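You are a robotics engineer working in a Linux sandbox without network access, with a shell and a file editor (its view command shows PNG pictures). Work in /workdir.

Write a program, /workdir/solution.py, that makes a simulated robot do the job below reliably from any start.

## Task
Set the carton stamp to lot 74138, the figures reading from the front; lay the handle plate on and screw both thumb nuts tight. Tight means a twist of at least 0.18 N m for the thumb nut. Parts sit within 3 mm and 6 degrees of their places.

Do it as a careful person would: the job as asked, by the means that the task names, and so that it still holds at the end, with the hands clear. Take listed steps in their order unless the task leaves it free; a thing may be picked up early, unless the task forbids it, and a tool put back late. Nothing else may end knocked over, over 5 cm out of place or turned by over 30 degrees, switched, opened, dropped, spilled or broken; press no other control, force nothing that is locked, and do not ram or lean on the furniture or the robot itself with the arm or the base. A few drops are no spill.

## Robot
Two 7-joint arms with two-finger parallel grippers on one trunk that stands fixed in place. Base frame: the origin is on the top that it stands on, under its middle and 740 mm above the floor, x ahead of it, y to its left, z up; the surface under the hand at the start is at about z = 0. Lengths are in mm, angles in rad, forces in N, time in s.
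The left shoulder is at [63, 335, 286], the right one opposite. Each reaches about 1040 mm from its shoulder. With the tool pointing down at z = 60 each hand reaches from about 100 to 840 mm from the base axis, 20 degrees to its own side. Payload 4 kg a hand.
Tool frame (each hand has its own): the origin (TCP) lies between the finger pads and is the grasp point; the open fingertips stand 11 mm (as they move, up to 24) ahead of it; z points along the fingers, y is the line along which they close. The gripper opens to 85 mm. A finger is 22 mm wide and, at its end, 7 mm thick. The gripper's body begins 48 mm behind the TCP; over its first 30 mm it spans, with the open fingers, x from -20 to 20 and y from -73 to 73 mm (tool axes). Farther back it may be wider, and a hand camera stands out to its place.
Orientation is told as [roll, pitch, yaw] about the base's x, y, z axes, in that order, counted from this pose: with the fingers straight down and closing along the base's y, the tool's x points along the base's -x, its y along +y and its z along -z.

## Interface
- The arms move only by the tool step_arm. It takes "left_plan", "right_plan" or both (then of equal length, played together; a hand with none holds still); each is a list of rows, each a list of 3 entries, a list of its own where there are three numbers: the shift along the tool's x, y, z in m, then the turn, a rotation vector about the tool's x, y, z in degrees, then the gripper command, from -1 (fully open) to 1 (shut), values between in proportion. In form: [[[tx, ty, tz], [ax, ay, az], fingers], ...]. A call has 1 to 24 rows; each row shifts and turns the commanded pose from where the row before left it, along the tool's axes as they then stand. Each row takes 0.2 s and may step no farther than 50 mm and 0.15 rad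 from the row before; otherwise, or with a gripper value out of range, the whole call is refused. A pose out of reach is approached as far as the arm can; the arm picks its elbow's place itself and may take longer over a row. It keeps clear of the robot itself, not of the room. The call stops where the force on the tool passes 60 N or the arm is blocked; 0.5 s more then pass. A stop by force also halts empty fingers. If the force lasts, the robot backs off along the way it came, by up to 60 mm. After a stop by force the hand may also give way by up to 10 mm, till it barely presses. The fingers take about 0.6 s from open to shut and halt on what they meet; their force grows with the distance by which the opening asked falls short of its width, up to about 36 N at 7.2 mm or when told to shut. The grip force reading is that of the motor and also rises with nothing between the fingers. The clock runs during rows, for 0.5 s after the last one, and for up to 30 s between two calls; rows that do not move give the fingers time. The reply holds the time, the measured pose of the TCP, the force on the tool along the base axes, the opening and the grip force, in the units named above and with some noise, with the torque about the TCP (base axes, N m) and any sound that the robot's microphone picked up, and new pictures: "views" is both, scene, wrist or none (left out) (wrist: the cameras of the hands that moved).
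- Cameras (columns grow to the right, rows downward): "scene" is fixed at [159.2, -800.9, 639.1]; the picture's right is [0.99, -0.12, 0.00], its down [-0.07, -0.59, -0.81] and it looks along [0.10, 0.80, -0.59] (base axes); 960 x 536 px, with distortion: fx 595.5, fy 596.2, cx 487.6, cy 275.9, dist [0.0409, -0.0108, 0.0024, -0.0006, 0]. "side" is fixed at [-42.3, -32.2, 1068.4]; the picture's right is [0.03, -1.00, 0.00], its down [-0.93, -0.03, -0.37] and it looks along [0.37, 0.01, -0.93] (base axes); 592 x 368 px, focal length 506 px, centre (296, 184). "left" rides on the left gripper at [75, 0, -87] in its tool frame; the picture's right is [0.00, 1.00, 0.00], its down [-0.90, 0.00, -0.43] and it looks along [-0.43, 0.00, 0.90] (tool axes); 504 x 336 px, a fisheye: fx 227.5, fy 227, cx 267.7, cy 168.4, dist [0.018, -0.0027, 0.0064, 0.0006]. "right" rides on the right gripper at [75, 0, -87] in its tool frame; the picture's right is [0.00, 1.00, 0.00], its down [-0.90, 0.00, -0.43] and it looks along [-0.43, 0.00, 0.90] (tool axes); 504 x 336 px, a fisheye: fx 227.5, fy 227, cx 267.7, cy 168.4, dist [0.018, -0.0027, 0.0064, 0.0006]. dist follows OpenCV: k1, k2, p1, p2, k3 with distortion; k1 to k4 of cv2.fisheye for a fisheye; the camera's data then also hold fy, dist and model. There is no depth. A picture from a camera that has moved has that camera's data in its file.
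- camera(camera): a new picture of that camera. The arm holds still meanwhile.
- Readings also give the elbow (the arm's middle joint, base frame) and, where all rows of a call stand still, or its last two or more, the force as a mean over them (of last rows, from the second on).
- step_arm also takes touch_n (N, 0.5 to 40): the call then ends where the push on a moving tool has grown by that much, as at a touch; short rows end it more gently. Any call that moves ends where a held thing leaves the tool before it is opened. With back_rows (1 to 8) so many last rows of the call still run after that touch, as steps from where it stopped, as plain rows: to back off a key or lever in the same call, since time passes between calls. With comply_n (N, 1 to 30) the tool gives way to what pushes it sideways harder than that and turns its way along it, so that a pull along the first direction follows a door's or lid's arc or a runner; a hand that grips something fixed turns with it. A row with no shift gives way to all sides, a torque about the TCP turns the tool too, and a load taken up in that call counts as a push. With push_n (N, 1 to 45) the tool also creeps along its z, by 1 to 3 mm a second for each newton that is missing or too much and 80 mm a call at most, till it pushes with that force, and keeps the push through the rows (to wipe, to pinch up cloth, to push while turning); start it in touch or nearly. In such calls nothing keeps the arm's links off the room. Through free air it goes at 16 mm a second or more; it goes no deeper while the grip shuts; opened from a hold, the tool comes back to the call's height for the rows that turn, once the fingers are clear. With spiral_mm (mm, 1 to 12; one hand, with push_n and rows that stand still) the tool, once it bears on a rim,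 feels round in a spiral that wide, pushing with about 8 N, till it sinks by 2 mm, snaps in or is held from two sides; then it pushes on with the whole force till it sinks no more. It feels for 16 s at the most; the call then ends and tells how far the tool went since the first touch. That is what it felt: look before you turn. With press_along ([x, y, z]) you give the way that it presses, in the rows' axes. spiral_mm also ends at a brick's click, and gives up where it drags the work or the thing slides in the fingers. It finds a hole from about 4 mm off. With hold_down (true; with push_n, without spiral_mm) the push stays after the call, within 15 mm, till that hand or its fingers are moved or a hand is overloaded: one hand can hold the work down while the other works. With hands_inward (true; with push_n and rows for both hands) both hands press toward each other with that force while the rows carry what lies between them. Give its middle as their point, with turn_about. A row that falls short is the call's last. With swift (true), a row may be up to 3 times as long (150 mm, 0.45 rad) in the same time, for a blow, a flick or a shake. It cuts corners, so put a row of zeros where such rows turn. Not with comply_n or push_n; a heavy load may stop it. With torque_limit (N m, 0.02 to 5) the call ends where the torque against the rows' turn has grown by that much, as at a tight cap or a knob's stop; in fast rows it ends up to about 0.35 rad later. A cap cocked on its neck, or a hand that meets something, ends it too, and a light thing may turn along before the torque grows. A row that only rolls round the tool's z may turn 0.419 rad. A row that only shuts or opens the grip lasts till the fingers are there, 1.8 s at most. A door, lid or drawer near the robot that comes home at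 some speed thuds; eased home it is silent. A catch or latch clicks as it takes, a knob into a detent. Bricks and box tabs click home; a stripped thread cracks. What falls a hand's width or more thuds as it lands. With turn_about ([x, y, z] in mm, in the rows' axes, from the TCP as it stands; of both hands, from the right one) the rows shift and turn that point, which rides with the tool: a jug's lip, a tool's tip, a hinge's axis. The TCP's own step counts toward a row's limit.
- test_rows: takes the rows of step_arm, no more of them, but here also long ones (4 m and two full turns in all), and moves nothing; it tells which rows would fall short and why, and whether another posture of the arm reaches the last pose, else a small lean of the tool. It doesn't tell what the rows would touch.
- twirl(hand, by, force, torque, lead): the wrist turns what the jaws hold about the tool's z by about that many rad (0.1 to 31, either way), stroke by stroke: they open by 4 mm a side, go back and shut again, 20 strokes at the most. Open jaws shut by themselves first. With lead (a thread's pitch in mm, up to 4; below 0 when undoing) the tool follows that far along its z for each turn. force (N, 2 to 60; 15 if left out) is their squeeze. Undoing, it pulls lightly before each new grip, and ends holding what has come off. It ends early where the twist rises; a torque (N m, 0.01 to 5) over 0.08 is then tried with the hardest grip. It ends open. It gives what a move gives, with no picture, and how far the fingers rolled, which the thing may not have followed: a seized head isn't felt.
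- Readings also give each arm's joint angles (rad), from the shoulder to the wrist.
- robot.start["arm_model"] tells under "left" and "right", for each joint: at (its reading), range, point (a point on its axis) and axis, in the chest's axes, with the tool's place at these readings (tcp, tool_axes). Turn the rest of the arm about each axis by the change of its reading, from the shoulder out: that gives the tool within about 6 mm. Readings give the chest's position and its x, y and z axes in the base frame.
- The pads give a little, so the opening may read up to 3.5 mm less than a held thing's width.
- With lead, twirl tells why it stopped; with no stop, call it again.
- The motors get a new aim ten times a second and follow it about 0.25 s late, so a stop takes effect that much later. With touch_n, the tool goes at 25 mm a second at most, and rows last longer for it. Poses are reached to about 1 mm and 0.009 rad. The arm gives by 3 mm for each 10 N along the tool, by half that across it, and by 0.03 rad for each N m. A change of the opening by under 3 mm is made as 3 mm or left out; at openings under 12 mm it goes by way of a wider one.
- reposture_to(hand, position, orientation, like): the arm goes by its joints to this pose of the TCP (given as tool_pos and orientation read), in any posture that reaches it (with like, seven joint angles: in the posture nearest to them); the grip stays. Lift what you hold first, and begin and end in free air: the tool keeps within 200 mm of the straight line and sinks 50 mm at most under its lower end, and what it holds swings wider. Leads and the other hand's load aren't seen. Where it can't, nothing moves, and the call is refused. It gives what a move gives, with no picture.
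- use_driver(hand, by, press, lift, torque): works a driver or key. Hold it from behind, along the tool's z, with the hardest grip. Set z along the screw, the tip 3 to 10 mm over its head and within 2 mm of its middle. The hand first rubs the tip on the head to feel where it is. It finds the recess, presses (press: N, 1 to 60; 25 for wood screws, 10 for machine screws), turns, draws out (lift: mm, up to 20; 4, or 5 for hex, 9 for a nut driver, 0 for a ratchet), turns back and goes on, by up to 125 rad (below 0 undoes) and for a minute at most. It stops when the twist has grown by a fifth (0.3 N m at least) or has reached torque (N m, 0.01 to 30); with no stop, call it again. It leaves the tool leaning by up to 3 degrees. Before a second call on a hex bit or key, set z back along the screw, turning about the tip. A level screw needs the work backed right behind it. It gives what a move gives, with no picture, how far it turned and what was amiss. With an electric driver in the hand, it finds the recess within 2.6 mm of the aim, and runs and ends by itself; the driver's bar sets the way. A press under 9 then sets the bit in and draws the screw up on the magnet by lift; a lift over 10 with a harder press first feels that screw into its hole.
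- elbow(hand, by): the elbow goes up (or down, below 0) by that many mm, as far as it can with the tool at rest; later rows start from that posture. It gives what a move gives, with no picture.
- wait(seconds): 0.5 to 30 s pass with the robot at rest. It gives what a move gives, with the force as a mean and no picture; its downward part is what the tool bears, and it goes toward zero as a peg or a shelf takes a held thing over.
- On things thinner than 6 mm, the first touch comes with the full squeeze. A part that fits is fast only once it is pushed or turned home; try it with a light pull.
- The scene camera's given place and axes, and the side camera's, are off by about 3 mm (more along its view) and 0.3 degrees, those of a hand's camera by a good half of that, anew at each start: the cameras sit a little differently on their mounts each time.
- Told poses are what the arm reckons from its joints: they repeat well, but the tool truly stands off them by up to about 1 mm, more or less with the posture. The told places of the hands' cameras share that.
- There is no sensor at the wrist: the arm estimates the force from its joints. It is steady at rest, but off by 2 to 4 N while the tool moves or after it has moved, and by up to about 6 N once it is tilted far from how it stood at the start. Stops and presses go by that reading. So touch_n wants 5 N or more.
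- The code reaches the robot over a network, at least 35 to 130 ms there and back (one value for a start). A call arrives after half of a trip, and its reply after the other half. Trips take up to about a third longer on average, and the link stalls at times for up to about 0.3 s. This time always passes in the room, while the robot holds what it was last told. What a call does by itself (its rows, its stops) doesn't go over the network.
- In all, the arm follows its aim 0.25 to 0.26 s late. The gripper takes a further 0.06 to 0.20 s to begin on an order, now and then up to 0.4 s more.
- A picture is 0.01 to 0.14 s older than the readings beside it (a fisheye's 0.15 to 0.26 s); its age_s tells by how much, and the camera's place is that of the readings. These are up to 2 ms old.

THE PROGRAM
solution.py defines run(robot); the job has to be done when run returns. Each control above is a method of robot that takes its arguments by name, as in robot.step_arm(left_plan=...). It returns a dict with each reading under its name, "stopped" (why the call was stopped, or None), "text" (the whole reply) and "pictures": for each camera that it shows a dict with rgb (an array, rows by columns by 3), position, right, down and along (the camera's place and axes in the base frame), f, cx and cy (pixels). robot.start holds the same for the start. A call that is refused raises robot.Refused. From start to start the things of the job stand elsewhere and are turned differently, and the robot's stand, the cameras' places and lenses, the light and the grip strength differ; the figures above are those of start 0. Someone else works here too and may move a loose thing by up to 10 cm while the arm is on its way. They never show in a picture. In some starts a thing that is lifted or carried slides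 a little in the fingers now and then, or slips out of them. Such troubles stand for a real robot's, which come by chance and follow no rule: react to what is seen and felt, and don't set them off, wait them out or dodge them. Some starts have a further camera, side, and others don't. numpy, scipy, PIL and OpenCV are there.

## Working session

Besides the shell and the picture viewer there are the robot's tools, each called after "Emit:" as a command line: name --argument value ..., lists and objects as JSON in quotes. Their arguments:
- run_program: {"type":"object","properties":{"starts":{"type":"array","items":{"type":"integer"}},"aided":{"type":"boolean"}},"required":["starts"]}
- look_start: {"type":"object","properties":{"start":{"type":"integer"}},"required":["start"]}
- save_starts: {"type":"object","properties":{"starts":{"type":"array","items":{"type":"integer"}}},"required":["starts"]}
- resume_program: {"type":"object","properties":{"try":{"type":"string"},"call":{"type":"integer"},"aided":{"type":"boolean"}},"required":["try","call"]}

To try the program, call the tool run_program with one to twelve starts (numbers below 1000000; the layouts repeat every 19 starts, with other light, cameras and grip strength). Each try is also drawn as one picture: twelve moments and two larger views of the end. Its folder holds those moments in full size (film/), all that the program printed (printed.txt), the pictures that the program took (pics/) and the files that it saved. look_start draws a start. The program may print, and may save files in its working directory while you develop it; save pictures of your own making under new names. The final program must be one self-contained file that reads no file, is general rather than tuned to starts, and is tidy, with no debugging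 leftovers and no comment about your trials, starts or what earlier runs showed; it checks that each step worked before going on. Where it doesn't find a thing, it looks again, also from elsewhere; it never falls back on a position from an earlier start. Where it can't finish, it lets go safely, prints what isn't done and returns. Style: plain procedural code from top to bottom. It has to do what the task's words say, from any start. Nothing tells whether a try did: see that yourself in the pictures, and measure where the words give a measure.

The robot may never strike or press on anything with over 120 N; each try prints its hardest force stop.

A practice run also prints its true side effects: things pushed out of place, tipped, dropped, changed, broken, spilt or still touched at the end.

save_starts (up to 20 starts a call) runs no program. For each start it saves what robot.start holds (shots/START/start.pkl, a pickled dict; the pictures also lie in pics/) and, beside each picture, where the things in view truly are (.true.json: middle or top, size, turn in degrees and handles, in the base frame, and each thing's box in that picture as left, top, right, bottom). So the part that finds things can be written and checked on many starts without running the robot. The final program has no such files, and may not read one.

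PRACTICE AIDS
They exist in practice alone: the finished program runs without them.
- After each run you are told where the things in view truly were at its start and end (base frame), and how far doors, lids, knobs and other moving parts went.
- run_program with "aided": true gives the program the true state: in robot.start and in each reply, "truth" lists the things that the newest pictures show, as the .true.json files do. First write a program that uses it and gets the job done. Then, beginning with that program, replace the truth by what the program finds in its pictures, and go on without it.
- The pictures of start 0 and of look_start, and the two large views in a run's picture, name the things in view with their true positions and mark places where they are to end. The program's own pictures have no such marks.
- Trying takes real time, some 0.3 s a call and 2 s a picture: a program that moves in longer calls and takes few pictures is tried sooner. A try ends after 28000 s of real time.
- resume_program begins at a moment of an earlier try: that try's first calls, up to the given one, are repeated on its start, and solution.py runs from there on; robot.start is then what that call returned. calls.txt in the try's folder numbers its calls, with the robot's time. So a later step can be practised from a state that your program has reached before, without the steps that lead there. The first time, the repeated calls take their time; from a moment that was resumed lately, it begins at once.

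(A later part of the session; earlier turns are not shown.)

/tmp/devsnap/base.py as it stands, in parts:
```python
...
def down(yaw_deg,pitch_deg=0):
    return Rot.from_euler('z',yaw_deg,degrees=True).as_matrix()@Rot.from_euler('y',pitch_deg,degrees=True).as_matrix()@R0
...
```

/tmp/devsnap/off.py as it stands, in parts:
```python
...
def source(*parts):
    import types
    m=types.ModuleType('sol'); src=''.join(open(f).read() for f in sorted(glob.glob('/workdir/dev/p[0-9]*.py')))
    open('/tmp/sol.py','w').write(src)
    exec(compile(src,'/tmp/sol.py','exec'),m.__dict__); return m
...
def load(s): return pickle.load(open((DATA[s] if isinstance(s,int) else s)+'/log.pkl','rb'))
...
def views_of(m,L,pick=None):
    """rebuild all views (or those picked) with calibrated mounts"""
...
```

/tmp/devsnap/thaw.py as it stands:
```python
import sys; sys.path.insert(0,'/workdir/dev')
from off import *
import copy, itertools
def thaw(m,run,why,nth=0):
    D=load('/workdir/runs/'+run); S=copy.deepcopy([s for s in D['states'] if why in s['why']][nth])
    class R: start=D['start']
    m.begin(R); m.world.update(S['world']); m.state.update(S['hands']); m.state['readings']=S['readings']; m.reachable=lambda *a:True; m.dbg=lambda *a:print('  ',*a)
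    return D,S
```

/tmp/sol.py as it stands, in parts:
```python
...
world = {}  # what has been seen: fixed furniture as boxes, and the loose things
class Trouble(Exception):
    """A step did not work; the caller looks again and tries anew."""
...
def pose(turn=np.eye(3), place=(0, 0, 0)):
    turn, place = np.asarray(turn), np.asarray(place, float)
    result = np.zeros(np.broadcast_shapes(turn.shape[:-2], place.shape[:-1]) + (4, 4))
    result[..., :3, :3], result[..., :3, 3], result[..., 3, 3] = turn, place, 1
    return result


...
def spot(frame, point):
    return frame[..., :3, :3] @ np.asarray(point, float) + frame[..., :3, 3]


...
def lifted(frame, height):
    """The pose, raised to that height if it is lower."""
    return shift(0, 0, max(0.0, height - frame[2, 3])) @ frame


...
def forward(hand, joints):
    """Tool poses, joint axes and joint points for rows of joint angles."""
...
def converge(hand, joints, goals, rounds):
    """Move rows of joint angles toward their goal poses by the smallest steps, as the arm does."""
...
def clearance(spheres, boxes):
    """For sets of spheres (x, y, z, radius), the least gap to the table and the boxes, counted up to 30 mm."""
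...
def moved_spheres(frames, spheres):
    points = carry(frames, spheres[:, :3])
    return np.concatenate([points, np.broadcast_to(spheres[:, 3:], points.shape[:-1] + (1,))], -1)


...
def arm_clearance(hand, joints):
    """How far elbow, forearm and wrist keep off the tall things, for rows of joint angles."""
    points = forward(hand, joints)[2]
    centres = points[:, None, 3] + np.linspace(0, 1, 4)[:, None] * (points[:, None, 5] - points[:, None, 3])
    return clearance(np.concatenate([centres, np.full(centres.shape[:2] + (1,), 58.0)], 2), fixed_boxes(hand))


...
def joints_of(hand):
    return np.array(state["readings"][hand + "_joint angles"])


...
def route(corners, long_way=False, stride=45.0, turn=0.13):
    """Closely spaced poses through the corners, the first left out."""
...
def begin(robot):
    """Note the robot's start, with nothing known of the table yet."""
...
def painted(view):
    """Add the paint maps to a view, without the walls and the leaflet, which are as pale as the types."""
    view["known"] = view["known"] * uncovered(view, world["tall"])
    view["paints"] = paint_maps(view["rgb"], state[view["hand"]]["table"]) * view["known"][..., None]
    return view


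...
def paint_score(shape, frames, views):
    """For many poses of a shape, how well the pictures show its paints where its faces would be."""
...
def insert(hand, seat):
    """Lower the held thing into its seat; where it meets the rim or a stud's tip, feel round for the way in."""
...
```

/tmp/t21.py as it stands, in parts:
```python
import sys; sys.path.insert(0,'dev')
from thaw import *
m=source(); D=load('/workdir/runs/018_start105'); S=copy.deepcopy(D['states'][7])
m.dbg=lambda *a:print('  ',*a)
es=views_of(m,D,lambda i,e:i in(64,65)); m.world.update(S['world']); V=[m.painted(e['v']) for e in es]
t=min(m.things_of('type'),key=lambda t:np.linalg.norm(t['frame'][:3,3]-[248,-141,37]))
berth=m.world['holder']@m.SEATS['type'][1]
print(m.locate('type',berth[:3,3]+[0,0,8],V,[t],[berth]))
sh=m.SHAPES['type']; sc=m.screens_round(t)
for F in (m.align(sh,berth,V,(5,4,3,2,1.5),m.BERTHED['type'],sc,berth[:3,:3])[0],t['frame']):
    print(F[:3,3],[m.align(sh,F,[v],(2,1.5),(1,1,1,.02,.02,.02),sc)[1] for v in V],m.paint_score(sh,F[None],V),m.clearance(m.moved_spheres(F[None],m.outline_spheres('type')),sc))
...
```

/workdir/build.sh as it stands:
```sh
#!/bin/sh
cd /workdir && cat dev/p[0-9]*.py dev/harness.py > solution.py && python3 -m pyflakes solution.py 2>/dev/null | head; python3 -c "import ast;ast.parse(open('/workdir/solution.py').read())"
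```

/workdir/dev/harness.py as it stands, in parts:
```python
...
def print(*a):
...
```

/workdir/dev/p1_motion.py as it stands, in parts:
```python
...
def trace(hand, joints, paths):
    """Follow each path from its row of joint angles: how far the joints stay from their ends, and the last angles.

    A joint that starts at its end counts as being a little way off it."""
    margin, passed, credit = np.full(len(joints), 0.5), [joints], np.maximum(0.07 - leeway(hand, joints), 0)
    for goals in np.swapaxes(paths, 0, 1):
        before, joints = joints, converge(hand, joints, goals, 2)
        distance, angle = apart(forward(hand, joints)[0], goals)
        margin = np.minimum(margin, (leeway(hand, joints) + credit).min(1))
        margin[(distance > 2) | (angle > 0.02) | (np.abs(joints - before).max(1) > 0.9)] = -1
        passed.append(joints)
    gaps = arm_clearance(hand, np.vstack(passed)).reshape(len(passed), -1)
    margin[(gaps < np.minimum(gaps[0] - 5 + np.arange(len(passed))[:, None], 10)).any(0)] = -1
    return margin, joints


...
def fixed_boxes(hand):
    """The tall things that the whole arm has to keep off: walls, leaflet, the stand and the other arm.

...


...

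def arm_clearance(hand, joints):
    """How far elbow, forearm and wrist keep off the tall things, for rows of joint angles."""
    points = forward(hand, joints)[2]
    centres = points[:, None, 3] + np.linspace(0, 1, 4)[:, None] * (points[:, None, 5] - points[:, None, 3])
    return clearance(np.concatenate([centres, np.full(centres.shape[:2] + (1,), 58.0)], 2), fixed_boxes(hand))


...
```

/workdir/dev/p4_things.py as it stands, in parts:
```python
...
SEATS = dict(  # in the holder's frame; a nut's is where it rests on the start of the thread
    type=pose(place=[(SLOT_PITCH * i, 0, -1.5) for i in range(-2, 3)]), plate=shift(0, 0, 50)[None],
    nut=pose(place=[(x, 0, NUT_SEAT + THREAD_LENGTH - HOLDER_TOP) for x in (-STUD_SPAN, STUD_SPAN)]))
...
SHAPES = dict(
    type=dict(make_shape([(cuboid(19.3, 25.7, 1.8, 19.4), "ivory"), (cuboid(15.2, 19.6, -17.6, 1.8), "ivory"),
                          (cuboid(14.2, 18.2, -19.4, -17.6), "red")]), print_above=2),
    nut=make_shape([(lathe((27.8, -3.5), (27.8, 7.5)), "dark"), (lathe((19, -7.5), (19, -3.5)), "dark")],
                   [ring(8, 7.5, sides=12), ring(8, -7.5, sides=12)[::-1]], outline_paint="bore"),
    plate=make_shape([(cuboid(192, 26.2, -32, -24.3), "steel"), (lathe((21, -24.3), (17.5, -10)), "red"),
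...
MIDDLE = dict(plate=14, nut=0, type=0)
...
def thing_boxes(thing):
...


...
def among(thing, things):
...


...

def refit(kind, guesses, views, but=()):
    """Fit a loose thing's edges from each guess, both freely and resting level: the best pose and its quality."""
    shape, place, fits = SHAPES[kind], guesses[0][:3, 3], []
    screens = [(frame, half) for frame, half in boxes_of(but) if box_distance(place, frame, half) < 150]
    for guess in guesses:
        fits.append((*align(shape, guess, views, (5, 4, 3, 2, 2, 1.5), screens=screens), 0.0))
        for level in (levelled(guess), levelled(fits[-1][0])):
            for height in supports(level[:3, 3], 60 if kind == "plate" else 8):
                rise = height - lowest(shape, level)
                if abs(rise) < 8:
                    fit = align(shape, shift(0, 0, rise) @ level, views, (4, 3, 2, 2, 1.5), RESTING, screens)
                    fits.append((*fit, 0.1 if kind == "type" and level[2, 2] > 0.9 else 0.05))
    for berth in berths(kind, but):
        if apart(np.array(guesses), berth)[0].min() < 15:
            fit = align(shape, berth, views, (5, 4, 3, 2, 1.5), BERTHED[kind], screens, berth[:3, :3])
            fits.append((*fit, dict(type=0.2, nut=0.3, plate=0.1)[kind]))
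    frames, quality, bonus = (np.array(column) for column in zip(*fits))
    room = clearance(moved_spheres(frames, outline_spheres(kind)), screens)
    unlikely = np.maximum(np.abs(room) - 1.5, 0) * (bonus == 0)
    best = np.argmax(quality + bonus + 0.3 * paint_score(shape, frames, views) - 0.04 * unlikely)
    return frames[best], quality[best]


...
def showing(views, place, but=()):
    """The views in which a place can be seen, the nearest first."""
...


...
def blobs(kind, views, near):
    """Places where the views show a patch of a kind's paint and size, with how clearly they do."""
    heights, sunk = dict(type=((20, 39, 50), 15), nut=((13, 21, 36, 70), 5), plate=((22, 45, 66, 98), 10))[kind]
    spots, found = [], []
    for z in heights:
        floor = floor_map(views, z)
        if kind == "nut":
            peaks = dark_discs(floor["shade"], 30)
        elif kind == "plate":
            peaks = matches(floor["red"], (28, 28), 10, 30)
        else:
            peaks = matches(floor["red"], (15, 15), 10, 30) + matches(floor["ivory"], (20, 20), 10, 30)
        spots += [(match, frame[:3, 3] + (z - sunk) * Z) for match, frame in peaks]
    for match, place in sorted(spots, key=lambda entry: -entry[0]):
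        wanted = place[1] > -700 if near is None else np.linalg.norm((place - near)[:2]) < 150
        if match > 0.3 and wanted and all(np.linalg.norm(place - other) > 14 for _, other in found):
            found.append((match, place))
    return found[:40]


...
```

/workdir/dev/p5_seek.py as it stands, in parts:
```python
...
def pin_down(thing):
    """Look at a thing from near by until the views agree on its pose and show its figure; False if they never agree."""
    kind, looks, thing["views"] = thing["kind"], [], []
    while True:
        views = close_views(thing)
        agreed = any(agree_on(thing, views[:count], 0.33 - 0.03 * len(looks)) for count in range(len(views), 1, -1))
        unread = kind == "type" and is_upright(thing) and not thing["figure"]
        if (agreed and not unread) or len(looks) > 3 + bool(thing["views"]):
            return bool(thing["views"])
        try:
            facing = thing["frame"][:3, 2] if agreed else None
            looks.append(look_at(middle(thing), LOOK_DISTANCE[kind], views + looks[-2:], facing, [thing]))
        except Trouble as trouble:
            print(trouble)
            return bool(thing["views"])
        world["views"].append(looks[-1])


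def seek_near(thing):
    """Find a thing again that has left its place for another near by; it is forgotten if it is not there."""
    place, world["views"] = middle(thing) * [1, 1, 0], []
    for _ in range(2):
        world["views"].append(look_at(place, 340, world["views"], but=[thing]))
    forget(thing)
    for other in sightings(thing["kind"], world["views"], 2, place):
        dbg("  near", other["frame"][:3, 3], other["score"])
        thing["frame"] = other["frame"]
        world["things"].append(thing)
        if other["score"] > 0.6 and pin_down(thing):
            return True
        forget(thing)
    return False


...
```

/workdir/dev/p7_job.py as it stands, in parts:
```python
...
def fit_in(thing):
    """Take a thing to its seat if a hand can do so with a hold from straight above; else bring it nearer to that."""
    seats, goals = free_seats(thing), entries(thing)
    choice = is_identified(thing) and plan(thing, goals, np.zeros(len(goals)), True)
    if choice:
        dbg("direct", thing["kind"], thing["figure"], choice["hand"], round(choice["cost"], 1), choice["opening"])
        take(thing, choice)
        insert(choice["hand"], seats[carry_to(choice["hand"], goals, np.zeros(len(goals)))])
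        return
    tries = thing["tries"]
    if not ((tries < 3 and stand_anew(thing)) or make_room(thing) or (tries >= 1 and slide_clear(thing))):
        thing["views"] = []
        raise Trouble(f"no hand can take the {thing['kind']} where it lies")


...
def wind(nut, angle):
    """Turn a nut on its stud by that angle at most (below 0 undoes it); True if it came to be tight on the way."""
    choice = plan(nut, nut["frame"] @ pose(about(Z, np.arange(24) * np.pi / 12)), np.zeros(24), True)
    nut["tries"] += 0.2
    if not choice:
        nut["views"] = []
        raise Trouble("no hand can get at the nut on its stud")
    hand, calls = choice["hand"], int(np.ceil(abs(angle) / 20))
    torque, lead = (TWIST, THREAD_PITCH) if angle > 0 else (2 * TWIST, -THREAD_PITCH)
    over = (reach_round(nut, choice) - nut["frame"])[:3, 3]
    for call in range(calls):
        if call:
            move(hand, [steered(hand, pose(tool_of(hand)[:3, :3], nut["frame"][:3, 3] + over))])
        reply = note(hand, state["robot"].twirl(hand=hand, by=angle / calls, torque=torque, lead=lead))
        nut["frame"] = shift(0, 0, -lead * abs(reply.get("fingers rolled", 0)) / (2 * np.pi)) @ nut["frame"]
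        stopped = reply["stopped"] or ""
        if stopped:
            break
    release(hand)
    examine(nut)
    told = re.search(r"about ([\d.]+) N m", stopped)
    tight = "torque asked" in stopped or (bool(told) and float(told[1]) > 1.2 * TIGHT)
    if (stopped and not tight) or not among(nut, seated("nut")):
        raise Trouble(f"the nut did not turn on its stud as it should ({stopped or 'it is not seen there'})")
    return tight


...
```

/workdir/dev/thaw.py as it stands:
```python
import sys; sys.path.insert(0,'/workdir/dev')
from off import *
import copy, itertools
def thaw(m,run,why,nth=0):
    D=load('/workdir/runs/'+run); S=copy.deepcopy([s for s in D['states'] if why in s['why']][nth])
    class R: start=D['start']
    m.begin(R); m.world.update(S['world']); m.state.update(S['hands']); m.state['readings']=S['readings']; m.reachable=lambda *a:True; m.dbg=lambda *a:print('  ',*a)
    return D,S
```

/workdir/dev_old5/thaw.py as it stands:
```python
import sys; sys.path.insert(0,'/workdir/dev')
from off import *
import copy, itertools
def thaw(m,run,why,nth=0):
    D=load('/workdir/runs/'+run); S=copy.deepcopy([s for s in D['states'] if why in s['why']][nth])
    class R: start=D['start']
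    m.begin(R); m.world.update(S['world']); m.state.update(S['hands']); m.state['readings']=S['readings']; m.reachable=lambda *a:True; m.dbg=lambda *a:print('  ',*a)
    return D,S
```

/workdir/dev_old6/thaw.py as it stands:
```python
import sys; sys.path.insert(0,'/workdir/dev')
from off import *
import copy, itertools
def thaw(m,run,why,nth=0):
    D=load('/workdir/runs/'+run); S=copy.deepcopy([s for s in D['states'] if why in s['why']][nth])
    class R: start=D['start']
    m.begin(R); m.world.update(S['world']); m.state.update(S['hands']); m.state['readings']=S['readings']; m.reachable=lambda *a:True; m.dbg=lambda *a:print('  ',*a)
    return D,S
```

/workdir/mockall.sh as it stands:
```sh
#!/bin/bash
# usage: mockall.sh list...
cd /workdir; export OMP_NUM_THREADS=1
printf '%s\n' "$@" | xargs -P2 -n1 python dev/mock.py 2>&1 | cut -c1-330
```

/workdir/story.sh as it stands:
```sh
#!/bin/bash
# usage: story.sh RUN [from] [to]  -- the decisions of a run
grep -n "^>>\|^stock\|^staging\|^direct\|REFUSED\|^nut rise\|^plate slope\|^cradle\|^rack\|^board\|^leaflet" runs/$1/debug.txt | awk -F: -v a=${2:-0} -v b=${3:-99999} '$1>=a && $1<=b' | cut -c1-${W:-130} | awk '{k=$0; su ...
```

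```bash
cd /workdir; sed -n 345,360p runs/018_start105/debug.txt | cut -c1-200; echo ...; sed -n 636,666p runs/018_start105/debug.txt | cut -c1-170; echo ...; sed -n 1809,1840p runs/018_start105/debug.txt | cut -c1-170; W=150 ./story.sh 018_start105 | grep -n "24[78]\.[0-9]* *-14" 
```

```text
  DEPTH type [ 0.23  0.29 20.06]
   [333] t=510.2 step_arm r {'push_n': 8, 'spiral_mm': 3} p=[249.0, -146.0, 69.4] o=[0.0, -0.064, -1.571] gap=26.0 g=43.0 F=[-5.5, 0.1, 8.8] the right tool went since the first touch: [0.8, 0.4, -0.1]
  DEPTH type [1.03 1.09 8.36]
   [334] t=511.6 step_arm r  p=[248.9, -146.0, 69.7] o=[0.0, -0.064, -1.571] gap=39.6 g=0.0 F=[-1.0, -1.8, -0.3]
   [335] t=512.9 step_arm r  p=[250.8, -146.7, 117.1] o=[0.002, -0.063, -1.571] gap=39.6 g=0.1 F=[1.4, -0.9, -0.5]
   [336] t=514.3 step_arm r  p=[250.8, -146.6, 116.7] o=[0.0, -0.065, -1.571] gap=85.2 g=0.0 F=[1.3, -0.9, -0.4]
   [338] t=515.5 step_arm r  p=[320.9, -177.8, 93.2] o=[0.002, -0.002, -1.569] gap=85.2 g=0.1 F=[0.7, -1.1, 0.2]
   [339] t=517.2 wait r {'seconds': 1} p=[320.9, -177.5, 93.9] o=[0.003, -0.004, -1.569] gap=85.2 g=0.0 F=[1.3, -2.5, -0.2]
   [340] t=518.3 wait r {'seconds': 0.5} p=[320.9, -177.5, 93.9] o=[0.003, -0.004, -1.569] gap=85.2 g=0.1 F=[1.0, -2.6, -0.2]
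   [343] t=521.2 step_arm r  p=[245.9, -145.6, 94.2] o=[-0.004, -0.004, -0.515] gap=85.2 g=0.0 F=[-0.5, -2.4, -0.6]
   [344] t=522.3 wait r {'seconds': 0.5} p=[246.3, -145.6, 94.4] o=[-0.002, -0.003, -0.518] gap=85.2 g=0.0 F=[-0.5, -2.1, 0.3]
    agree type [ 248.61 -141.31   37.04] 93.6 [0.56 0.91]
    agree type [ 248.61 -141.31   37.04] 93.6 [0.55 0.8 ]
figure 0 [0. 0. 0.]
>> no hand can take the type where it lies
    agree type [ 248.71 -141.35   37.09] 93.9 [0.56 0.9 ]
...
stock type [197.83 109.96  30.6 ] 0 5 0.97 True
   [627] t=1011.9 step_arm l  p=[362.4, -221.7, 81.3] o=[0.005, 0.0, 0.524] gap=84.8 g=0.0 F=[0.0, 2.7, 0.6]
   [628] t=1013.0 wait r {'seconds': 0.5} p=[444.2, -328.2, 858.2] o=[1.253, 0.487, -1.724] gap=85.2 g=0.1 F=[1.9, -1.8, 0.9]
   [631] t=1017.7 step_arm l  p=[372.9, -221.6, 82.0] o=[0.0, 0.002, 2.62] gap=84.8 g=0.0 F=[0.2, 1.5, 1.3]
   [632] t=1018.8 wait r {'seconds': 0.5} p=[444.3, -328.2, 858.1] o=[1.253, 0.487, -1.726] gap=85.2 g=0.0 F=[1.9, -1.8, 0.8]
    agree type [ 382.18 -223.03   19.41] 0.0 [ 0.2  -0.75]
    agree type [ 382.18 -223.03   19.41] 0.0 [ 0.13 -0.4 ]
   [635] t=1023.5 step_arm l  p=[306.9, -174.0, 81.6] o=[0.004, 0.002, -2.62] gap=84.8 g=0.0 F=[0.1, -1.0, 0.4]
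   [636] t=1024.6 wait r {'seconds': 0.5} p=[444.3, -328.2, 858.1] o=[1.253, 0.487, -1.726] gap=85.2 g=0.1 F=[1.9, -1.8, 0.8]
    agree type [ 373.89 -223.53   19.4 ] 0.0 [ 0.12 -0.61]
    agree type [ 373.89 -223.53   19.4 ] 0.0 [ 0.18 -0.72]
    agree type [ 373.89 -223.53   19.4 ] 0.0 [ 0.09 -0.6 ]
    agree type [ 378.23 -224.96   19.4 ] 0.0 [ 0.06 -0.67]
    agree type [ 378.23 -224.96   19.4 ] 0.0 [ 0.26 -0.72]
   [639] t=1035.2 step_arm l  p=[334.3, -196.9, 78.0] o=[0.005, -0.255, 0.618] gap=84.8 g=0.1 F=[-1.3, 1.2, 0.0]
   [640] t=1037.7 step_arm l  p=[344.6, -205.2, 76.7] o=[0.003, -0.351, -0.527] gap=84.8 g=0.1 F=[-0.4, 1.0, -0.1]
   [641] t=1038.9 wait r {'seconds': 0.5} p=[444.4, -328.2, 858.1] o=[1.253, 0.487, -1.726] gap=85.2 g=0.0 F=[2.0, -1.8, 1.0]
    agree type [ 371.69 -219.64   19.4 ] 0.0 [ 0.12 -0.23]
    agree type [ 371.69 -219.64   19.4 ] 0.0 [ 0.24 -0.57]
    agree type [ 371.69 -219.64   19.4 ] 0.0 [ 0.11 -0.75]
    agree type [ 367.52 -218.72   19.39] 0.0 [ 0.22 -0.31]
    agree type [ 367.52 -218.72   19.39] 0.0 [ 0.13 -0.65]
   [644] t=1045.1 step_arm l  p=[292.9, -175.1, 212.3] o=[0.001, -0.002, -0.527] gap=84.8 g=0.1 F=[1.3, -0.5, 0.5]
   [645] t=1046.2 wait r {'seconds': 0.5} p=[444.3, -328.3, 858.1] o=[1.253, 0.487, -1.726] gap=85.2 g=0.0 F=[2.0, -1.7, 0.9]
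   [648] t=1052.3 step_arm l  p=[444.5, -109.8, 210.4] o=[0.0, -0.005, 2.494] gap=84.8 g=0.0 F=[0.0, 0.0, 1.2]
   [649] t=1053.3 step_arm l  p=[450.9, -106.6, 210.3] o=[-0.002, -0.005, 2.618] gap=84.8 g=0.1 F=[-0.8, -0.8, 1.3]
   [650] t=1054.4 wait r {'seconds': 0.5} p=[444.3, -328.2, 858.1] o=[1.253, 0.487, -1.726] gap=85.2 g=0.1 F=[2.0, -1.6, 0.9]
  near [ 247.86 -148.32   26.5 ] 0.5334301741962842
stock type [ 247.86 -148.32   26.5 ] 0 None 0.39 False
>> a type is missing; looking over the table again
   [653] t=1061.1 step_arm l  p=[379.9, 5.5, 330.6] o=[0.005, -0.002, -1.567] gap=84.8 g=0.0 F=[0.5, -0.7, -0.8]
...
stock type [197.66 110.02  30.59] 0 5 0.94 True
   [2047] t=3347.4 step_arm l  p=[364.4, -223.8, 81.8] o=[0.002, 0.0, 0.522] gap=84.8 g=0.1 F=[-0.2, 1.3, 2.0]
   [2048] t=3348.5 wait r {'seconds': 0.5} p=[443.4, -328.6, 858.1] o=[1.264, -0.414, -1.443] gap=85.2 g=0.0 F=[3.6, -1.0, 2.3]
   [2051] t=3353.4 step_arm l  p=[379.2, -146.3, 82.0] o=[0.002, 0.002, 2.618] gap=84.8 g=0.1 F=[-0.5, 0.5, 1.9]
   [2052] t=3354.5 wait r {'seconds': 0.5} p=[443.4, -328.7, 858.0] o=[1.264, -0.414, -1.443] gap=85.2 g=0.1 F=[3.5, -1.0, 2.4]
    agree type [ 375.85 -219.41   19.4 ] 180.0 [ 0.22 -0.67]
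    agree type [ 375.85 -219.41   19.4 ] 180.0 [ 0.22 -0.6 ]
   [2054] t=3357.2 step_arm l  p=[378.8, -146.6, 259.8] o=[0.004, 0.004, 2.616] gap=84.8 g=0.1 F=[0.0, -0.9, 1.7]
   [2055] t=3364.2 reposture_to l  p=[444.0, 328.7, 858.5] o=[-1.293, 0.071, 1.59] gap=84.8 g=0.1 F=[-2.1, 1.0, 1.4] [ 0.01 -0.25  0.01  0.91 -0.    1.19  1.5 ]
   [2056] t=3366.6 reposture_to r  p=[541.7, -216.0, 484.3] o=[0.628, -0.152, -1.143] gap=85.2 g=0.0 F=[1.6, -2.0, 1.4] [ 0.11 -0.01 -0.13  1.5   0.01  1.01  1.81]
   [2057] t=3368.9 reposture_to r  p=[350.2, -186.5, 169.8] o=[0.002, 0.004, -1.051] gap=85.2 g=0.1 F=[0.5, -1.8, -0.3] [ 0.35  0.23 -0.13  2.1   0.04  0.81  1.6 ]
   [2059] t=3370.2 step_arm r  p=[350.0, -187.0, 58.6] o=[-0.002, 0.003, -1.051] gap=85.2 g=0.0 F=[0.0, -1.6, 1.0]
   [2060] t=3371.4 wait r {'seconds': 0.5} p=[350.4, -186.9, 58.3] o=[0.002, 0.003, -1.05] gap=85.2 g=0.0 F=[0.2, -1.7, 0.1]
    agree type [ 384.29 -215.6    19.4 ] 0.0 [ 0.05 -0.28]
    agree type [ 384.29 -215.6    19.4 ] 0.0 [ 0.16 -0.63]
    agree type [ 384.29 -215.6    19.4 ] 0.0 [ 0.09 -0.38]
    agree type [ 374.65 -220.4    19.4 ] 0.0 [ 0.13 -0.52]
    agree type [ 374.65 -220.4    19.4 ] 0.0 [ 0.27 -0.62]
   [2063] t=3378.8 step_arm r  p=[340.0, -306.2, 53.2] o=[-0.352, -0.002, -3.136] gap=85.2 g=0.0 F=[0.2, -1.4, 0.6]
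   [2064] t=3380.0 wait r {'seconds': 0.5} p=[340.0, -306.2, 53.2] o=[-0.352, 0.0, -3.136] gap=85.2 g=0.1 F=[0.2, -1.6, 0.6]
    agree type [ 376.47 -221.27   19.4 ] 0.0 [ 0.16 -0.6 ]
    agree type [ 376.47 -221.27   19.4 ] 0.0 [ 0.1 -0.4]
    agree type [ 376.47 -221.27   19.4 ] 0.0 [ 0.15 -0.6 ]
    agree type [ 374.11 -222.69   19.41] 0.0 [ 0.16 -0.6 ]
    agree type [ 374.11 -222.69   19.41] 0.0 [ 0.16 -0.47]
   [2067] t=3385.1 step_arm r  p=[445.0, -177.4, 213.0] o=[0.004, 0.0, -2.621] gap=85.2 g=0.1 F=[-0.3, -1.1, 0.2]
   [2068] t=3386.2 wait r {'seconds': 0.5} p=[444.9, -176.9, 211.9] o=[0.002, 0.0, -2.621] gap=85.2 g=0.1 F=[0.0, -0.5, 0.0]
   [2071] t=3389.1 step_arm r  p=[231.3, -205.0, 210.5] o=[0.005, -0.004, -1.567] gap=85.2 g=0.0 F=[0.1, -1.4, 0.2]
   [2072] t=3390.2 wait r {'seconds': 0.5} p=[231.7, -204.8, 210.4] o=[0.002, -0.003, -1.569] gap=85.2 g=0.1 F=[0.1, -1.5, 0.4]
  near [ 248.31 -147.86   26.5 ] 0.532745302575236
stock type [ 248.31 -147.86   26.5 ] 0 None 0.41 False
>> a type is missing; looking over the table again
39:664:stock type [ 247.86 -148.32   26.5 ] 0 None 0.39 False
107:1839:stock type [ 248.31 -147.86   26.5 ] 0 None 0.41 False
210:3509:stock type [ 247.81 -147.06   26.49] 0 4 0.41 True
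```

View /workdir/v1.png

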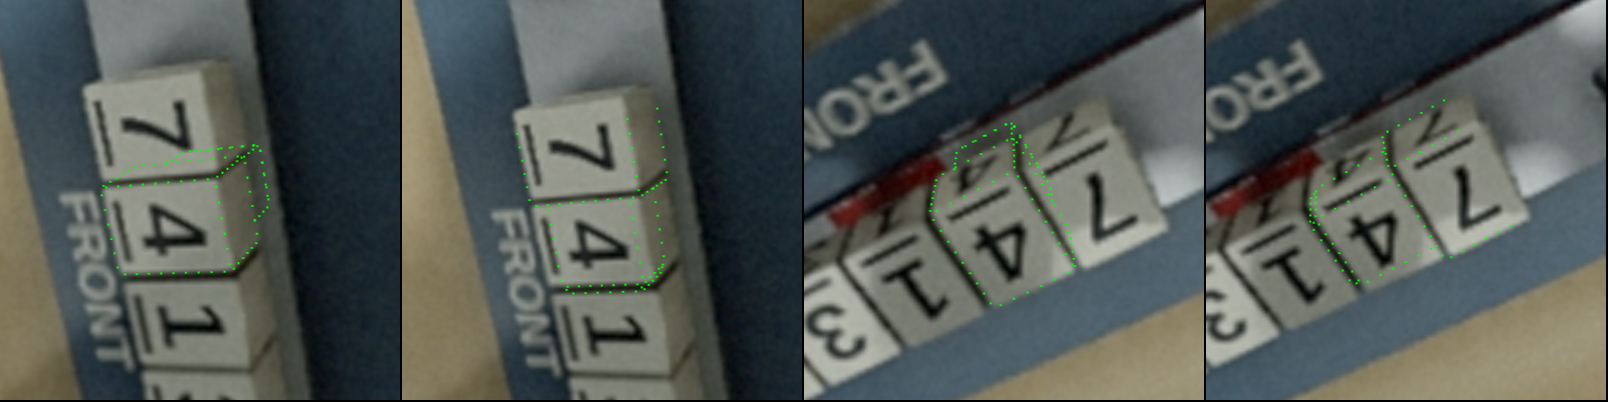

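```bash
cd /workdir; cp -r dev dev_old7; python - <<'EOF'
import re
p='dev/p4_things.py'; s=open(p).read()
s=s.replace('''    unlikely = np.maximum(np.abs(room) - 1.5, 0) * (bonus == 0)
    best = np.argmax(quality + bonus + 0.3 * paint_score(shape, frames, views) - 0.04 * unlikely)
''','''    unlikely = 0.04 * np.maximum(np.abs(room) - 1.5, 0) * (bonus == 0) + clashes(kind, frames, but)
    best = np.argmax(quality + bonus + 0.3 * paint_score(shape, frames, views) - unlikely)
''')
s=s.replace('''def refit(kind, guesses, views, but=()):''','''def clashes(kind, frames, but):
    """Whether, in each pose, the middle of one of a thing's parts would lie inside a thing that is pinned down."""
    cores = np.array([[*corners.mean(0), 0] for corners in SHAPES[kind]["corners"]])
    pinned = [thing for thing in world["things"] if thing["views"] and not among(thing, but)]
    return clearance(moved_spheres(frames, cores), [part for thing in pinned for part in thing_boxes(thing)]) < -2


def refit(kind, guesses, views, but=()):''')
open(p,'w').write(s)
EOF
python /tmp/t21.py
cat > /tmp/t23.py <<'EOF'
import sys; sys.path.insert(0,'dev')
from thaw import *
m=source()
for run,si in [('018_start105',17),('018_start101',0),('018_start102',0),('018_start103',0),('018_start104',0),('018_start106',0),('017_start0',0),('017_start12',0)]:
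    D=load('/workdir/runs/'+run); S=copy.deepcopy(D['states'][si])
    m.dbg=lambda *a:None
    for lo,hi in ([(0,60),(345,420),(444,520),(640,652),(2066,2073)] if si else [(0,60)]):
        es=views_of(m,D,lambda i,e:lo<=e['call']<=hi and (e['tag']=='overview' or lo>600)); m.world.update(S['world']); V=[m.painted(e['v']) for e in es]
        if lo==0: m.world['things']=[]
        for kind in ('type','nut','plate'):
            out=[]
            for seat in m.world['holder']@m.SEATS[kind]:
                see=m.showing(V,m.spot(seat,(0,0,m.MIDDLE[kind]+8*(kind=='type'))))[:3]
                out.append(m.paint_score(m.SHAPES[kind],seat[None],see)[0] if see else np.nan)
            print(run,lo,len(V),kind,np.array(out))
        for e in D['log']: e.pop('v',None)
EOF
python /tmp/t23.py
```

```text
(array([[   0.  ,    1.  ,    0.  ,  248.16],
       [  -1.  ,    0.  ,    0.  , -147.53],
       [   0.  ,   -0.  ,    1.  ,   26.48],
       [   0.  ,    0.  ,    0.  ,    1.  ]]), np.float64(0.3502870496680858))
[ 248.16 -147.53   26.48] [np.float64(0.31972031207432716), np.float64(0.4061200963480231)] [0.65] [-10.5]
[48, 42]
[ 248.61 -141.31   37.04] [np.float64(0.5447247467421772), np.float64(0.5543908712684686)] [0.85] [-2.15]
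[69, 69]
018_start105 0 7 type [-0.72 -0.67 -0.64 -0.67 -0.75]
018_start105 0 7 nut [-0.87 -1.07]
018_start105 0 7 plate [-0.24]
018_start105 345 8 type [0.55 0.58 0.58 0.46 0.5 ]
018_start105 345 8 nut [-0.64 -0.71]
018_start105 345 8 plate [0.37]
018_start105 444 8 type [0.63 0.67 0.69 0.67 0.54]
018_start105 444 8 nut [-0.76 -1.02]
018_start105 444 8 plate [0.29]
018_start105 640 3 type [0.52 0.53 0.59 0.44 0.64]
018_start105 640 3 nut [-1.32 -0.9 ]
018_start105 640 3 plate [0.06]
018_start105 2066 2 type [0.42 0.47 0.36 0.41 0.39]
018_start105 2066 2 nut [-1.5  -1.03]
018_start105 2066 2 plate [0.52]
018_start101 0 7 type [-0.56 -0.48 -0.44 -0.5  -0.48]
018_start101 0 7 nut [-1.4  -1.22]
018_start101 0 7 plate [0.06]
018_start102 0 7 type [-0.23 -0.36 -0.3  -0.34 -0.35]
018_start102 0 7 nut [-1.21 -1.37]
018_start102 0 7 plate [0.11]
018_start103 0 7 type [-0.37 -0.42 -0.39 -0.39 -0.4 ]
018_start103 0 7 nut [-1.44 -1.38]
018_start103 0 7 plate [0.07]
018_start104 0 7 type [-0.36 -0.42 -0.42 -0.36 -0.29]
018_start104 0 7 nut [-1.3 -1.3]
018_start104 0 7 plate [0.09]
018_start106 0 7 type [-0.5  -0.35 -0.48 -0.56 -0.38]
018_start106 0 7 nut [-0.93 -0.96]
018_start106 0 7 plate [-0.13]
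017_start0 0 7 type [-0.46 -0.48 -0.42 -0.44 -0.38]
017_start0 0 7 nut [-1.47 -1.27]
017_start0 0 7 plate [0.16]
017_start12 0 7 type [-0.46 -0.47 -0.44 -0.44 -0.42]
017_start12 0 7 nut [-0.96 -1.01]
017_start12 0 7 plate [-0.07]
```

```bash
cd /workdir; python - <<'EOF'
p='dev/p4_things.py'; s=open(p).read()
s=s.replace('''        spots += [(match, frame[:3, 3] + (z - sunk) * Z) for match, frame in peaks]
''','''        spots += [(match, frame[:3, 3] + (z - sunk) * Z) for match, frame in peaks]
    if kind == "type":  # in a row with others, a type makes no patch of its own
        for seat in world["holder"] @ SEATS[kind]:
            head = spot(seat, 8 * Z)
            spots.append((paint_score(SHAPES[kind], seat[None], showing(views, head)[:3] or views)[0], head))
''')
open(p,'w').write(s)
p='dev/p5_seek.py'; s=open(p).read()
s=s.replace('''    kind, looks, thing["views"] = thing["kind"], [], []
''','''    kind, doubted, looks, thing["views"] = thing["kind"], thing.pop("doubted", []), [], []
''')
s=s.replace('''views + looks[-2:], facing, [thing]))''','''views + (doubted + looks)[-3:], facing, [thing]))''')
open(p,'w').write(s)
p='dev/p7_job.py'; s=open(p).read()
s=s.replace('''        thing["views"] = []
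        raise Trouble(f"no hand can take the {thing['kind']} where it lies")''','''        doubt(thing)
        raise Trouble(f"no hand can take the {thing['kind']} where it lies")''')
s=s.replace('''        nut["views"] = []
        raise Trouble("no hand can get at the nut on its stud")''','''        doubt(nut)
        raise Trouble("no hand can get at the nut on its stud")''')
open(p,'w').write(s)
p='dev/p5_seek.py'; s=open(p).read()
s=s.replace('''def seek_near(thing):''','''def doubt(thing):
    """Have a thing looked at afresh, from other directions than before."""
    thing.update(doubted=thing["views"], views=[])
    world["views"] = []


def seek_near(thing):''')
open(p,'w').write(s)
EOF
grep -n "doubted" dev/*.py
```

```text
dev/p5_seek.py:115:    kind, doubted, looks, thing["views"] = thing["kind"], thing.pop("doubted", []), [], []
dev/p5_seek.py:124:            looks.append(look_at(middle(thing), LOOK_DISTANCE[kind], views + (doubted + looks)[-3:], facing, [thing]))
dev/p5_seek.py:133:    thing.update(doubted=thing["views"], views=[])
```

```bash
cd /workdir; sed -i 's/views + (doubted + looks)\[-3:\]/views + (doubted + looks)[-2:]/' dev/p5_seek.py; grep -n "\[19[5-9]\]\|\[20[0-9]\]\|^>>\|^staging" runs/018_start104/debug.txt | cut -c1-330 | head -30; ls runs/018_start104; sed -n 198,206p runs/018_start104/calls.txt | cut -c1-400
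```

```text
190:>> no hand can take the type where it lies
198:staging type left 3.3 1.5 1 39.3 19.3 [420.  240.   19.4] 0.0 [30.21 60.  ]
208:   [195] t=285.5 step_arm l  p=[433.0, 246.6, 69.8] o=[0.003, -0.527, -3.063] gap=39.5 g=0.1 F=[1.9, 0.0, 0.6]
209:   [196] t=287.7 step_arm l {'touch_n': 10} p=[433.3, 247.3, 31.1] o=[-0.004, -0.522, -3.058] gap=39.5 g=0.1 F=[0.2, -1.1, -0.4]
210:   [197] t=288.9 step_arm l  p=[433.3, 247.5, 32.1] o=[-0.004, -0.522, -3.058] gap=19.6 g=23.0 F=[1.1, -1.3, -0.2]
211:   [198] t=290.1 step_arm l  p=[433.1, 246.9, 81.9] o=[-0.004, -0.522, -3.058] gap=19.6 g=22.6 F=[0.6, 0.1, 0.0]
212:   [199] t=291.2 wait r {'seconds': 0.5} p=[443.2, -328.3, 858.1] o=[1.194, 0.731, -1.829] gap=84.7 g=0.1 F=[2.1, 1.8, 2.0]
214:   [202] t=297.1 step_arm l  p=[430.6, 255.8, 162.8] o=[-0.012, 0.965, 1.14] gap=19.6 g=23.1 F=[2.8, -1.4, 1.0] the left upper arm leant on something, up to 21 N stops so far: 1 stopped in row 23 (left hand): the arm was blocked; the commanded pose is now the measured one
215:>> the left hand did not get where it was sent (stopped in row 23 (left hand): the arm was blocked; the commanded pose is now the measured one)
216:   [203] t=298.7 wait r {'seconds': 1} p=[443.2, -328.7, 858.1] o=[1.194, 0.731, -1.829] gap=84.7 g=0.1 F=[2.0, 1.7, 2.2] the left upper arm leant on something, up to 14 N stops so far: 1
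217:   [204] t=299.5 step_arm l  p=[430.6, 255.8, 162.8] o=[-0.012, 0.965, 1.14] gap=19.6 g=22.7 F=[2.9, -1.4, 1.1] the left upper arm leant on something, up to 10 N stops so far: 1
218:   [205] t=300.6 wait r {'seconds': 0.5} p=[443.2, -328.7, 858.0] o=[1.194, 0.731, -1.829] gap=84.7 g=0.0 F=[2.0, 1.8, 2.2] the left upper arm leant on something, up to 10 N stops so far: 1
220:   [208] t=304.4 step_arm l  p=[209.5, 75.6, 67.3] o=[0.004, 1.009, 1.056] gap=19.6 g=23.1 F=[2.0, -0.4, 1.1] the left upper arm leant on something, up to 14 N stops so far: 1
221:   [209] t=305.5 wait r {'seconds': 0.5} p=[443.4, -328.3, 858.0] o=[1.194, 0.731, -1.829] gap=84.7 g=0.1 F=[2.1, 2.0, 2.4] stops so far: 1
270:staging type right 8.7 2.8 1 58.8 38.8 [420.   260.    12.85] 90.0 [7.04 0.  ]
302:staging type right 3.1 1.3 1 39.3 19.3 [420.  260.   19.4] 0.0 [30. 60.]
602:>> The stamp is set to lot 74138, with the plate on and both nuts tight.
calls.txt
debug.txt
film
film.png
log.pkl
pics
printed.txt
solution.py
198 290.1 s step_arm
199 291.2 s wait
200 291.3 s camera
201 291.9 s test_rows
202 297.1 s step_arm
203 298.7 s wait
204 299.5 s step_arm
205 300.6 s wait
206 300.7 s camera
```

```bash
cd /workdir; cat > /tmp/t24.py <<'EOF'
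import sys; sys.path.insert(0,'dev')
from thaw import *
m=source()
D,S=thaw(m,'018_start104','did not get')
e=[e for e in D['log'] if e['call']==200][0]
j0=np.array(e['joints']['left']); j1=m.joints_of('left')
print(j0,j1)
a=m.forward('left',j0)[0][0]; b=m.forward('left',j1)[0][0]
for lw in (False,True):
  up=m.lifted(a,160)
  way=np.concatenate([[a],m.route([a,up]),m.route([up,b],lw)])
  j=j0[None]
  print('long',lw,len(way))
  for g in way:
    j=m.converge('left',j,g[None],2); 
  print(j,m.forward('left',j)[2][0,3],m.arm_clearance('left',j))
print(m.forward('left',j1)[2][0,3],S['readings']['left_elbow'],m.arm_clearance('left',j1[None]))
print([(f[:3,3],h) for f,h in m.world['tall']])
EOF
python /tmp/t24.py
```

```text
[ 0.38  0.85  0.43  1.54 -0.36  1.36  0.09] [-0.66  0.88 -0.56  1.65 -0.36  1.31  2.35]
long False 22
[[-0.44  0.8  -0.18  1.66 -0.57  1.42  2.57]] [331.24 463.73 578.18] [30.]
long True 34
[[ 0.31  1.11  1.17  1.69 -1.08  2.13 -3.1 ]] [423.87 224.78 469.21] [30.]
[310.6  532.52 556.24] [310.9, 531.9, 555.9] [-8.52]
[(array([537.97, -98.8 , 128.17]), array([213., 156.,  13.])), (array([593.24, -90.07,  59.93]), array([213.,  60.,  60.])), (array([733.,   0., 500.]), array([  50., 1500., 1500.])), (array([  0., 632., 500.]), array([1500.,   50., 1500.]))]
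```

```bash
cd /workdir; cat > /tmp/t25.py <<'EOF'
import sys,re; sys.path.insert(0,'dev')
from thaw import *
from scipy.spatial.transform import Rotation
m=source(); out=[]
for run in sorted(glob.glob('runs/01[78]_start*')):
    if '105' in run: continue
    D=load(run); 
    class R: start=D['start']
    m.begin(R)
    J={e['call']:e['joints'] for e in D['log']}
    ev=[]
    for l in open(run+'/debug.txt'):
        g=re.match(r'\s+\[(\d+)\] t=\S+ (\w+) ([lr]) .*?p=(\[.*?\]) o=(\[.*?\])',l)
        if g: ev.append((int(g[1]),g[2],dict(l='left',r='right')[g[3]],m.pose(Rotation.from_euler('xyz',eval(g[5])).as_matrix()@m.DOWN,eval(g[4]))))
    calls=sorted(J)
    for a,b in zip(calls,calls[1:]):
        for h in m.HANDS:
            es=[e for e in ev if a<e[0]<b and e[2]==h and e[1]!='wait']
            if not es or any(e[1]!='step_arm' for e in es): continue
            j0,j1=np.array(J[a][h]),np.array(J[b][h])
            P=m.route([m.forward(h,j0)[0][0]]+[e[3] for e in es]); j=j0[None]
            for g in P: j=m.converge(h,j,g[None],2)
            if abs(j[0,6]-j1[6])>1.5: continue
            E=m.forward(h,np.array([j0,j[0],j1]))[2][:,3]
            out.append([*(j[0]-j0),*(j1-j0),np.linalg.norm(E[1]-E[2]),E[2][1]*(h=='left'),E[1][1]*(h=='left'),np.abs(j1[6])])
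    del D
out=np.array(out); np.save('/tmp/elb.npy',out); print(len(out))
d=np.abs(out[:,2]); err=out[:,14]
for lo,hi in [(0,.05),(.05,.15),(.15,.3),(.3,.5),(.5,.8),(.8,3)]:
    k=(d>=lo)&(d<hi); print(lo,hi,k.sum(),np.percentile(err[k],[50,90,100]) if k.any() else '')
d=np.abs(out[:,6])
for lo,hi in [(0,.2),(.2,.5),(.5,1),(1,1.5),(1.5,2),(2,3),(3,7)]:
    k=(d>=lo)&(d<hi); print('q7',lo,hi,k.sum(),np.percentile(err[k],[50,90,100]) if k.any() else '')
print(np.sort(out[:,15])[-20:])
print(out[np.argsort(-err)[:12]])
EOF
python /tmp/t25.py
```

```text
1369
0 0.05 589 [ 1.57  3.99 36.22]
0.05 0.15 230 [  1.98   6.75 274.44]
0.15 0.3 232 [ 1.78  6.27 48.78]
0.3 0.5 160 [ 1.97  8.96 45.51]
0.5 0.8 114 [ 3.04 19.26 84.44]
0.8 3 44 [ 10.9   50.62 135.1 ]
q7 0 0.2 560 [ 1.57  3.99 36.22]
q7 0.2 0.5 282 [ 1.89  4.74 62.74]
q7 0.5 1 275 [  1.88  10.13 274.44]
q7 1 1.5 120 [ 2.45 11.66 84.44]
q7 1.5 2 84 [  4.85  17.85 135.1 ]
q7 2 3 38 [ 9.28 30.63 48.78]
q7 3 7 10 [ 4.65 19.04 20.47]
[354.6  359.65 362.24 364.15 364.55 365.3  366.33 366.49 372.68 373.83 375.61 377.66 380.88 386.46 389.66 414.82 464.6  464.87 508.69 532.52]
[[  0.7   -0.15   0.07  -0.11  -0.08   0.32  -0.55  -1.26   1.18  -1.5   -0.11  -1.19   0.41   0.71 274.44  -0.    -0.     2.19]
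 [  2.67   0.06   1.31  -0.22  -0.43   0.26  -1.84   2.13  -0.01   0.55  -0.24   0.13   0.15  -2.45 135.1   -0.    -0.     0.18]
 [  1.59   0.74   0.6   -0.01   0.66  -0.39  -1.23   1.48   0.56   0.38  -0.02   1.11  -0.43  -1.68  84.44   0.     0.     2.05]
 [  0.4   -0.43   0.14   0.37   0.01  -0.08  -1.03   0.7   -0.54   0.57   0.38  -0.17  -0.22  -0.85  62.95 216.87 218.36   1.23]
 [ -0.91   0.34  -0.85   0.74  -0.94  -1.85  -0.4   -0.81   0.22  -0.67   0.75  -0.87  -1.81  -0.64  62.74  -0.    -0.     0.78]
 [  1.16   0.16   0.51  -0.12  -0.63   0.41  -1.35   0.9    0.13   0.16  -0.13  -0.31   0.42  -1.69  58.45  -0.    -0.     2.5 ]
 [ -1.71  -0.02  -0.8    1.09  -0.54  -0.53   1.27  -1.57  -0.11  -0.59   1.1   -0.78  -0.42   1.53  58.39  -0.    -0.     2.66]
 [  0.7   -0.09   1.37  -1.09  -0.44   2.2   -0.3    0.56  -0.13   0.99  -1.1   -0.1    2.12  -0.47  54.33  -0.    -0.     0.31]
 [ -0.45   0.38  -0.99  -0.98  -0.41   1.42   0.91  -0.33   0.31  -0.58  -0.97  -0.79   1.33   1.07  53.94  -0.    -0.     0.25]
 [ -1.19  -0.37  -0.23   0.4    0.31  -0.15   2.19  -1.67  -0.35  -0.8    0.38   0.56  -0.15   1.9   48.78  -0.    -0.     0.01]
 [ -1.4   -0.2   -0.8    0.63  -0.17  -0.55   2.08  -1.61  -0.15  -1.09   0.62   0.19  -0.61   1.72  46.72  -0.    -0.     0.08]
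 [  0.33   0.07   0.38  -0.11  -0.11   0.21  -0.94   0.1    0.05   0.07  -0.12   0.08   0.21  -1.15  45.51  -0.    -0.     2.77]]
```

```bash
cd /workdir; python - <<'EOF'
p='dev/p1_motion.py'; s=open(p).read()
s=s.replace('''    A joint that starts at its end counts as being a little way off it."""''','''    A joint that starts at its end counts as being a little way off it. The arm picks its elbow's place itself,
    so the elbow is given the more room the more the upper arm has twisted on the way."""''')
s=s.replace('''    gaps = arm_clearance(hand, np.vstack(passed)).reshape(len(passed), -1)
''','''    twisted = np.abs(np.array(passed) - passed[0])[..., 2].ravel()
    gaps = arm_clearance(hand, np.vstack(passed), np.minimum(110 * twisted, 100)).reshape(len(passed), -1)
''')
s=s.replace('''def arm_clearance(hand, joints):
    """How far elbow, forearm and wrist keep off the tall things, for rows of joint angles."""
    points = forward(hand, joints)[2]
    centres = points[:, None, 3] + np.linspace(0, 1, 4)[:, None] * (points[:, None, 5] - points[:, None, 3])
    return clearance(np.concatenate([centres, np.full(centres.shape[:2] + (1,), 58.0)], 2), fixed_boxes(hand))
''','''def arm_clearance(hand, joints, elbow_room=0.0):
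    """How far elbow, forearm and wrist keep off the tall things, for rows of joint angles."""
    spheres = np.pad(forward(hand, joints)[2], ((0, 0), (0, 0), (0, 1)), constant_values=58.0)
    spheres[:, 3, 3] += elbow_room
    return clearance(np.linspace(spheres[:, 3], spheres[:, 5], 4, axis=1), fixed_boxes(hand))
''')
open(p,'w').write(s)
EOF
cat >> /tmp/t24.py <<'EOF'
way=np.concatenate([[a],m.route([a,m.lifted(a,160)]),m.route([m.lifted(a,160),b])])
print(m.trace('left',j0[None],way[None]))
EOF
python /tmp/t24.py | tail -4; ./build.sh; time ./mockall.sh 0 1 3 4 5 6 7 8 9 10 11 12
```

```text
[[ 0.31  1.11  1.17  1.69 -1.08  2.13 -3.1 ]] [423.87 224.78 469.21] [30.]
[310.6  532.52 556.24] [310.9, 531.9, 555.9] [-8.52]
[(array([537.97, -98.8 , 128.17]), array([213., 156.,  13.])), (array([593.24, -90.07,  59.93]), array([213.,  60.,  60.])), (array([733.,   0., 500.]), array([  50., 1500., 1500.])), (array([  0., 632., 500.]), array([1500.,   50., 1500.]))]
(array([-1.]), array([[-0.44,  0.8 , -0.18,  1.66, -0.57,  1.42,  2.57]]))
1 ran done 8 sim930 cpu43 sw23 
0 ran done 8 sim925 cpu45 sw17 
3 ran done 8 sim897 cpu47 sw12 
4 ran done 8 sim953 cpu49 sw21 
6 ran done 8 sim954 cpu45 sw13 
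5 ran done 8 sim937 cpu53 sw26 
8 ran done 8 sim765 cpu27 sw3 
7 ran done 8 sim870 cpu46 sw17 
9 ran done 8 sim812 cpu31 sw16 no hand can take the type where it lies | HIT-1.4@[206. 288.  52.] | slid x14
10 ran done 8 sim859 cpu34 sw19 
11 ran done 8 sim782 cpu32 sw14 
12 ran done 8 sim893 cpu50 sw11 
real	4m32.963s
user	8m22.719s
sys	0m2.961s
```

```bash
cd /workdir; time ./mockall.sh 2 14 15 17 18 9:1 9:2 12:1 1:1 4:1; sed -n 1,125p dev/mock.py | cut -c1-220 | grep -n "HIT\|slid"
```

```text
14 ran done 8 sim900 cpu45 sw19 
2 ran done 8 sim940 cpu56 sw18 HIT-8.3@[401. 482. 330.]
17 ran done 8 sim785 cpu29 sw21 
15 ran done 8 sim964 cpu60 sw29 
18 ran done 8 sim915 cpu46 sw28 
9:1 ran done 8 sim889 cpu50 sw16 
9:2 ran done 8 sim816 cpu37 sw17 
1:1 ran done 8 sim919 cpu51 sw26 
12:1 ran done 8 sim1001 cpu82 sw21 the left arm finds no way to another posture x5 | a type is missing; looking over the table agai
4:1 ran done 8 sim1046 cpu79 sw20 
36:                    if near: near[0]['frame'][:2,3]+=(tip-old)[:2]; s.notes.append('slid'); continue
44:        if c<-0.5: s.notes.append(f'HIT{c:.1f}@{T[:3,3].round()}')
real	5m1.715s
user	8m51.846s
sys	0m3.341s
```

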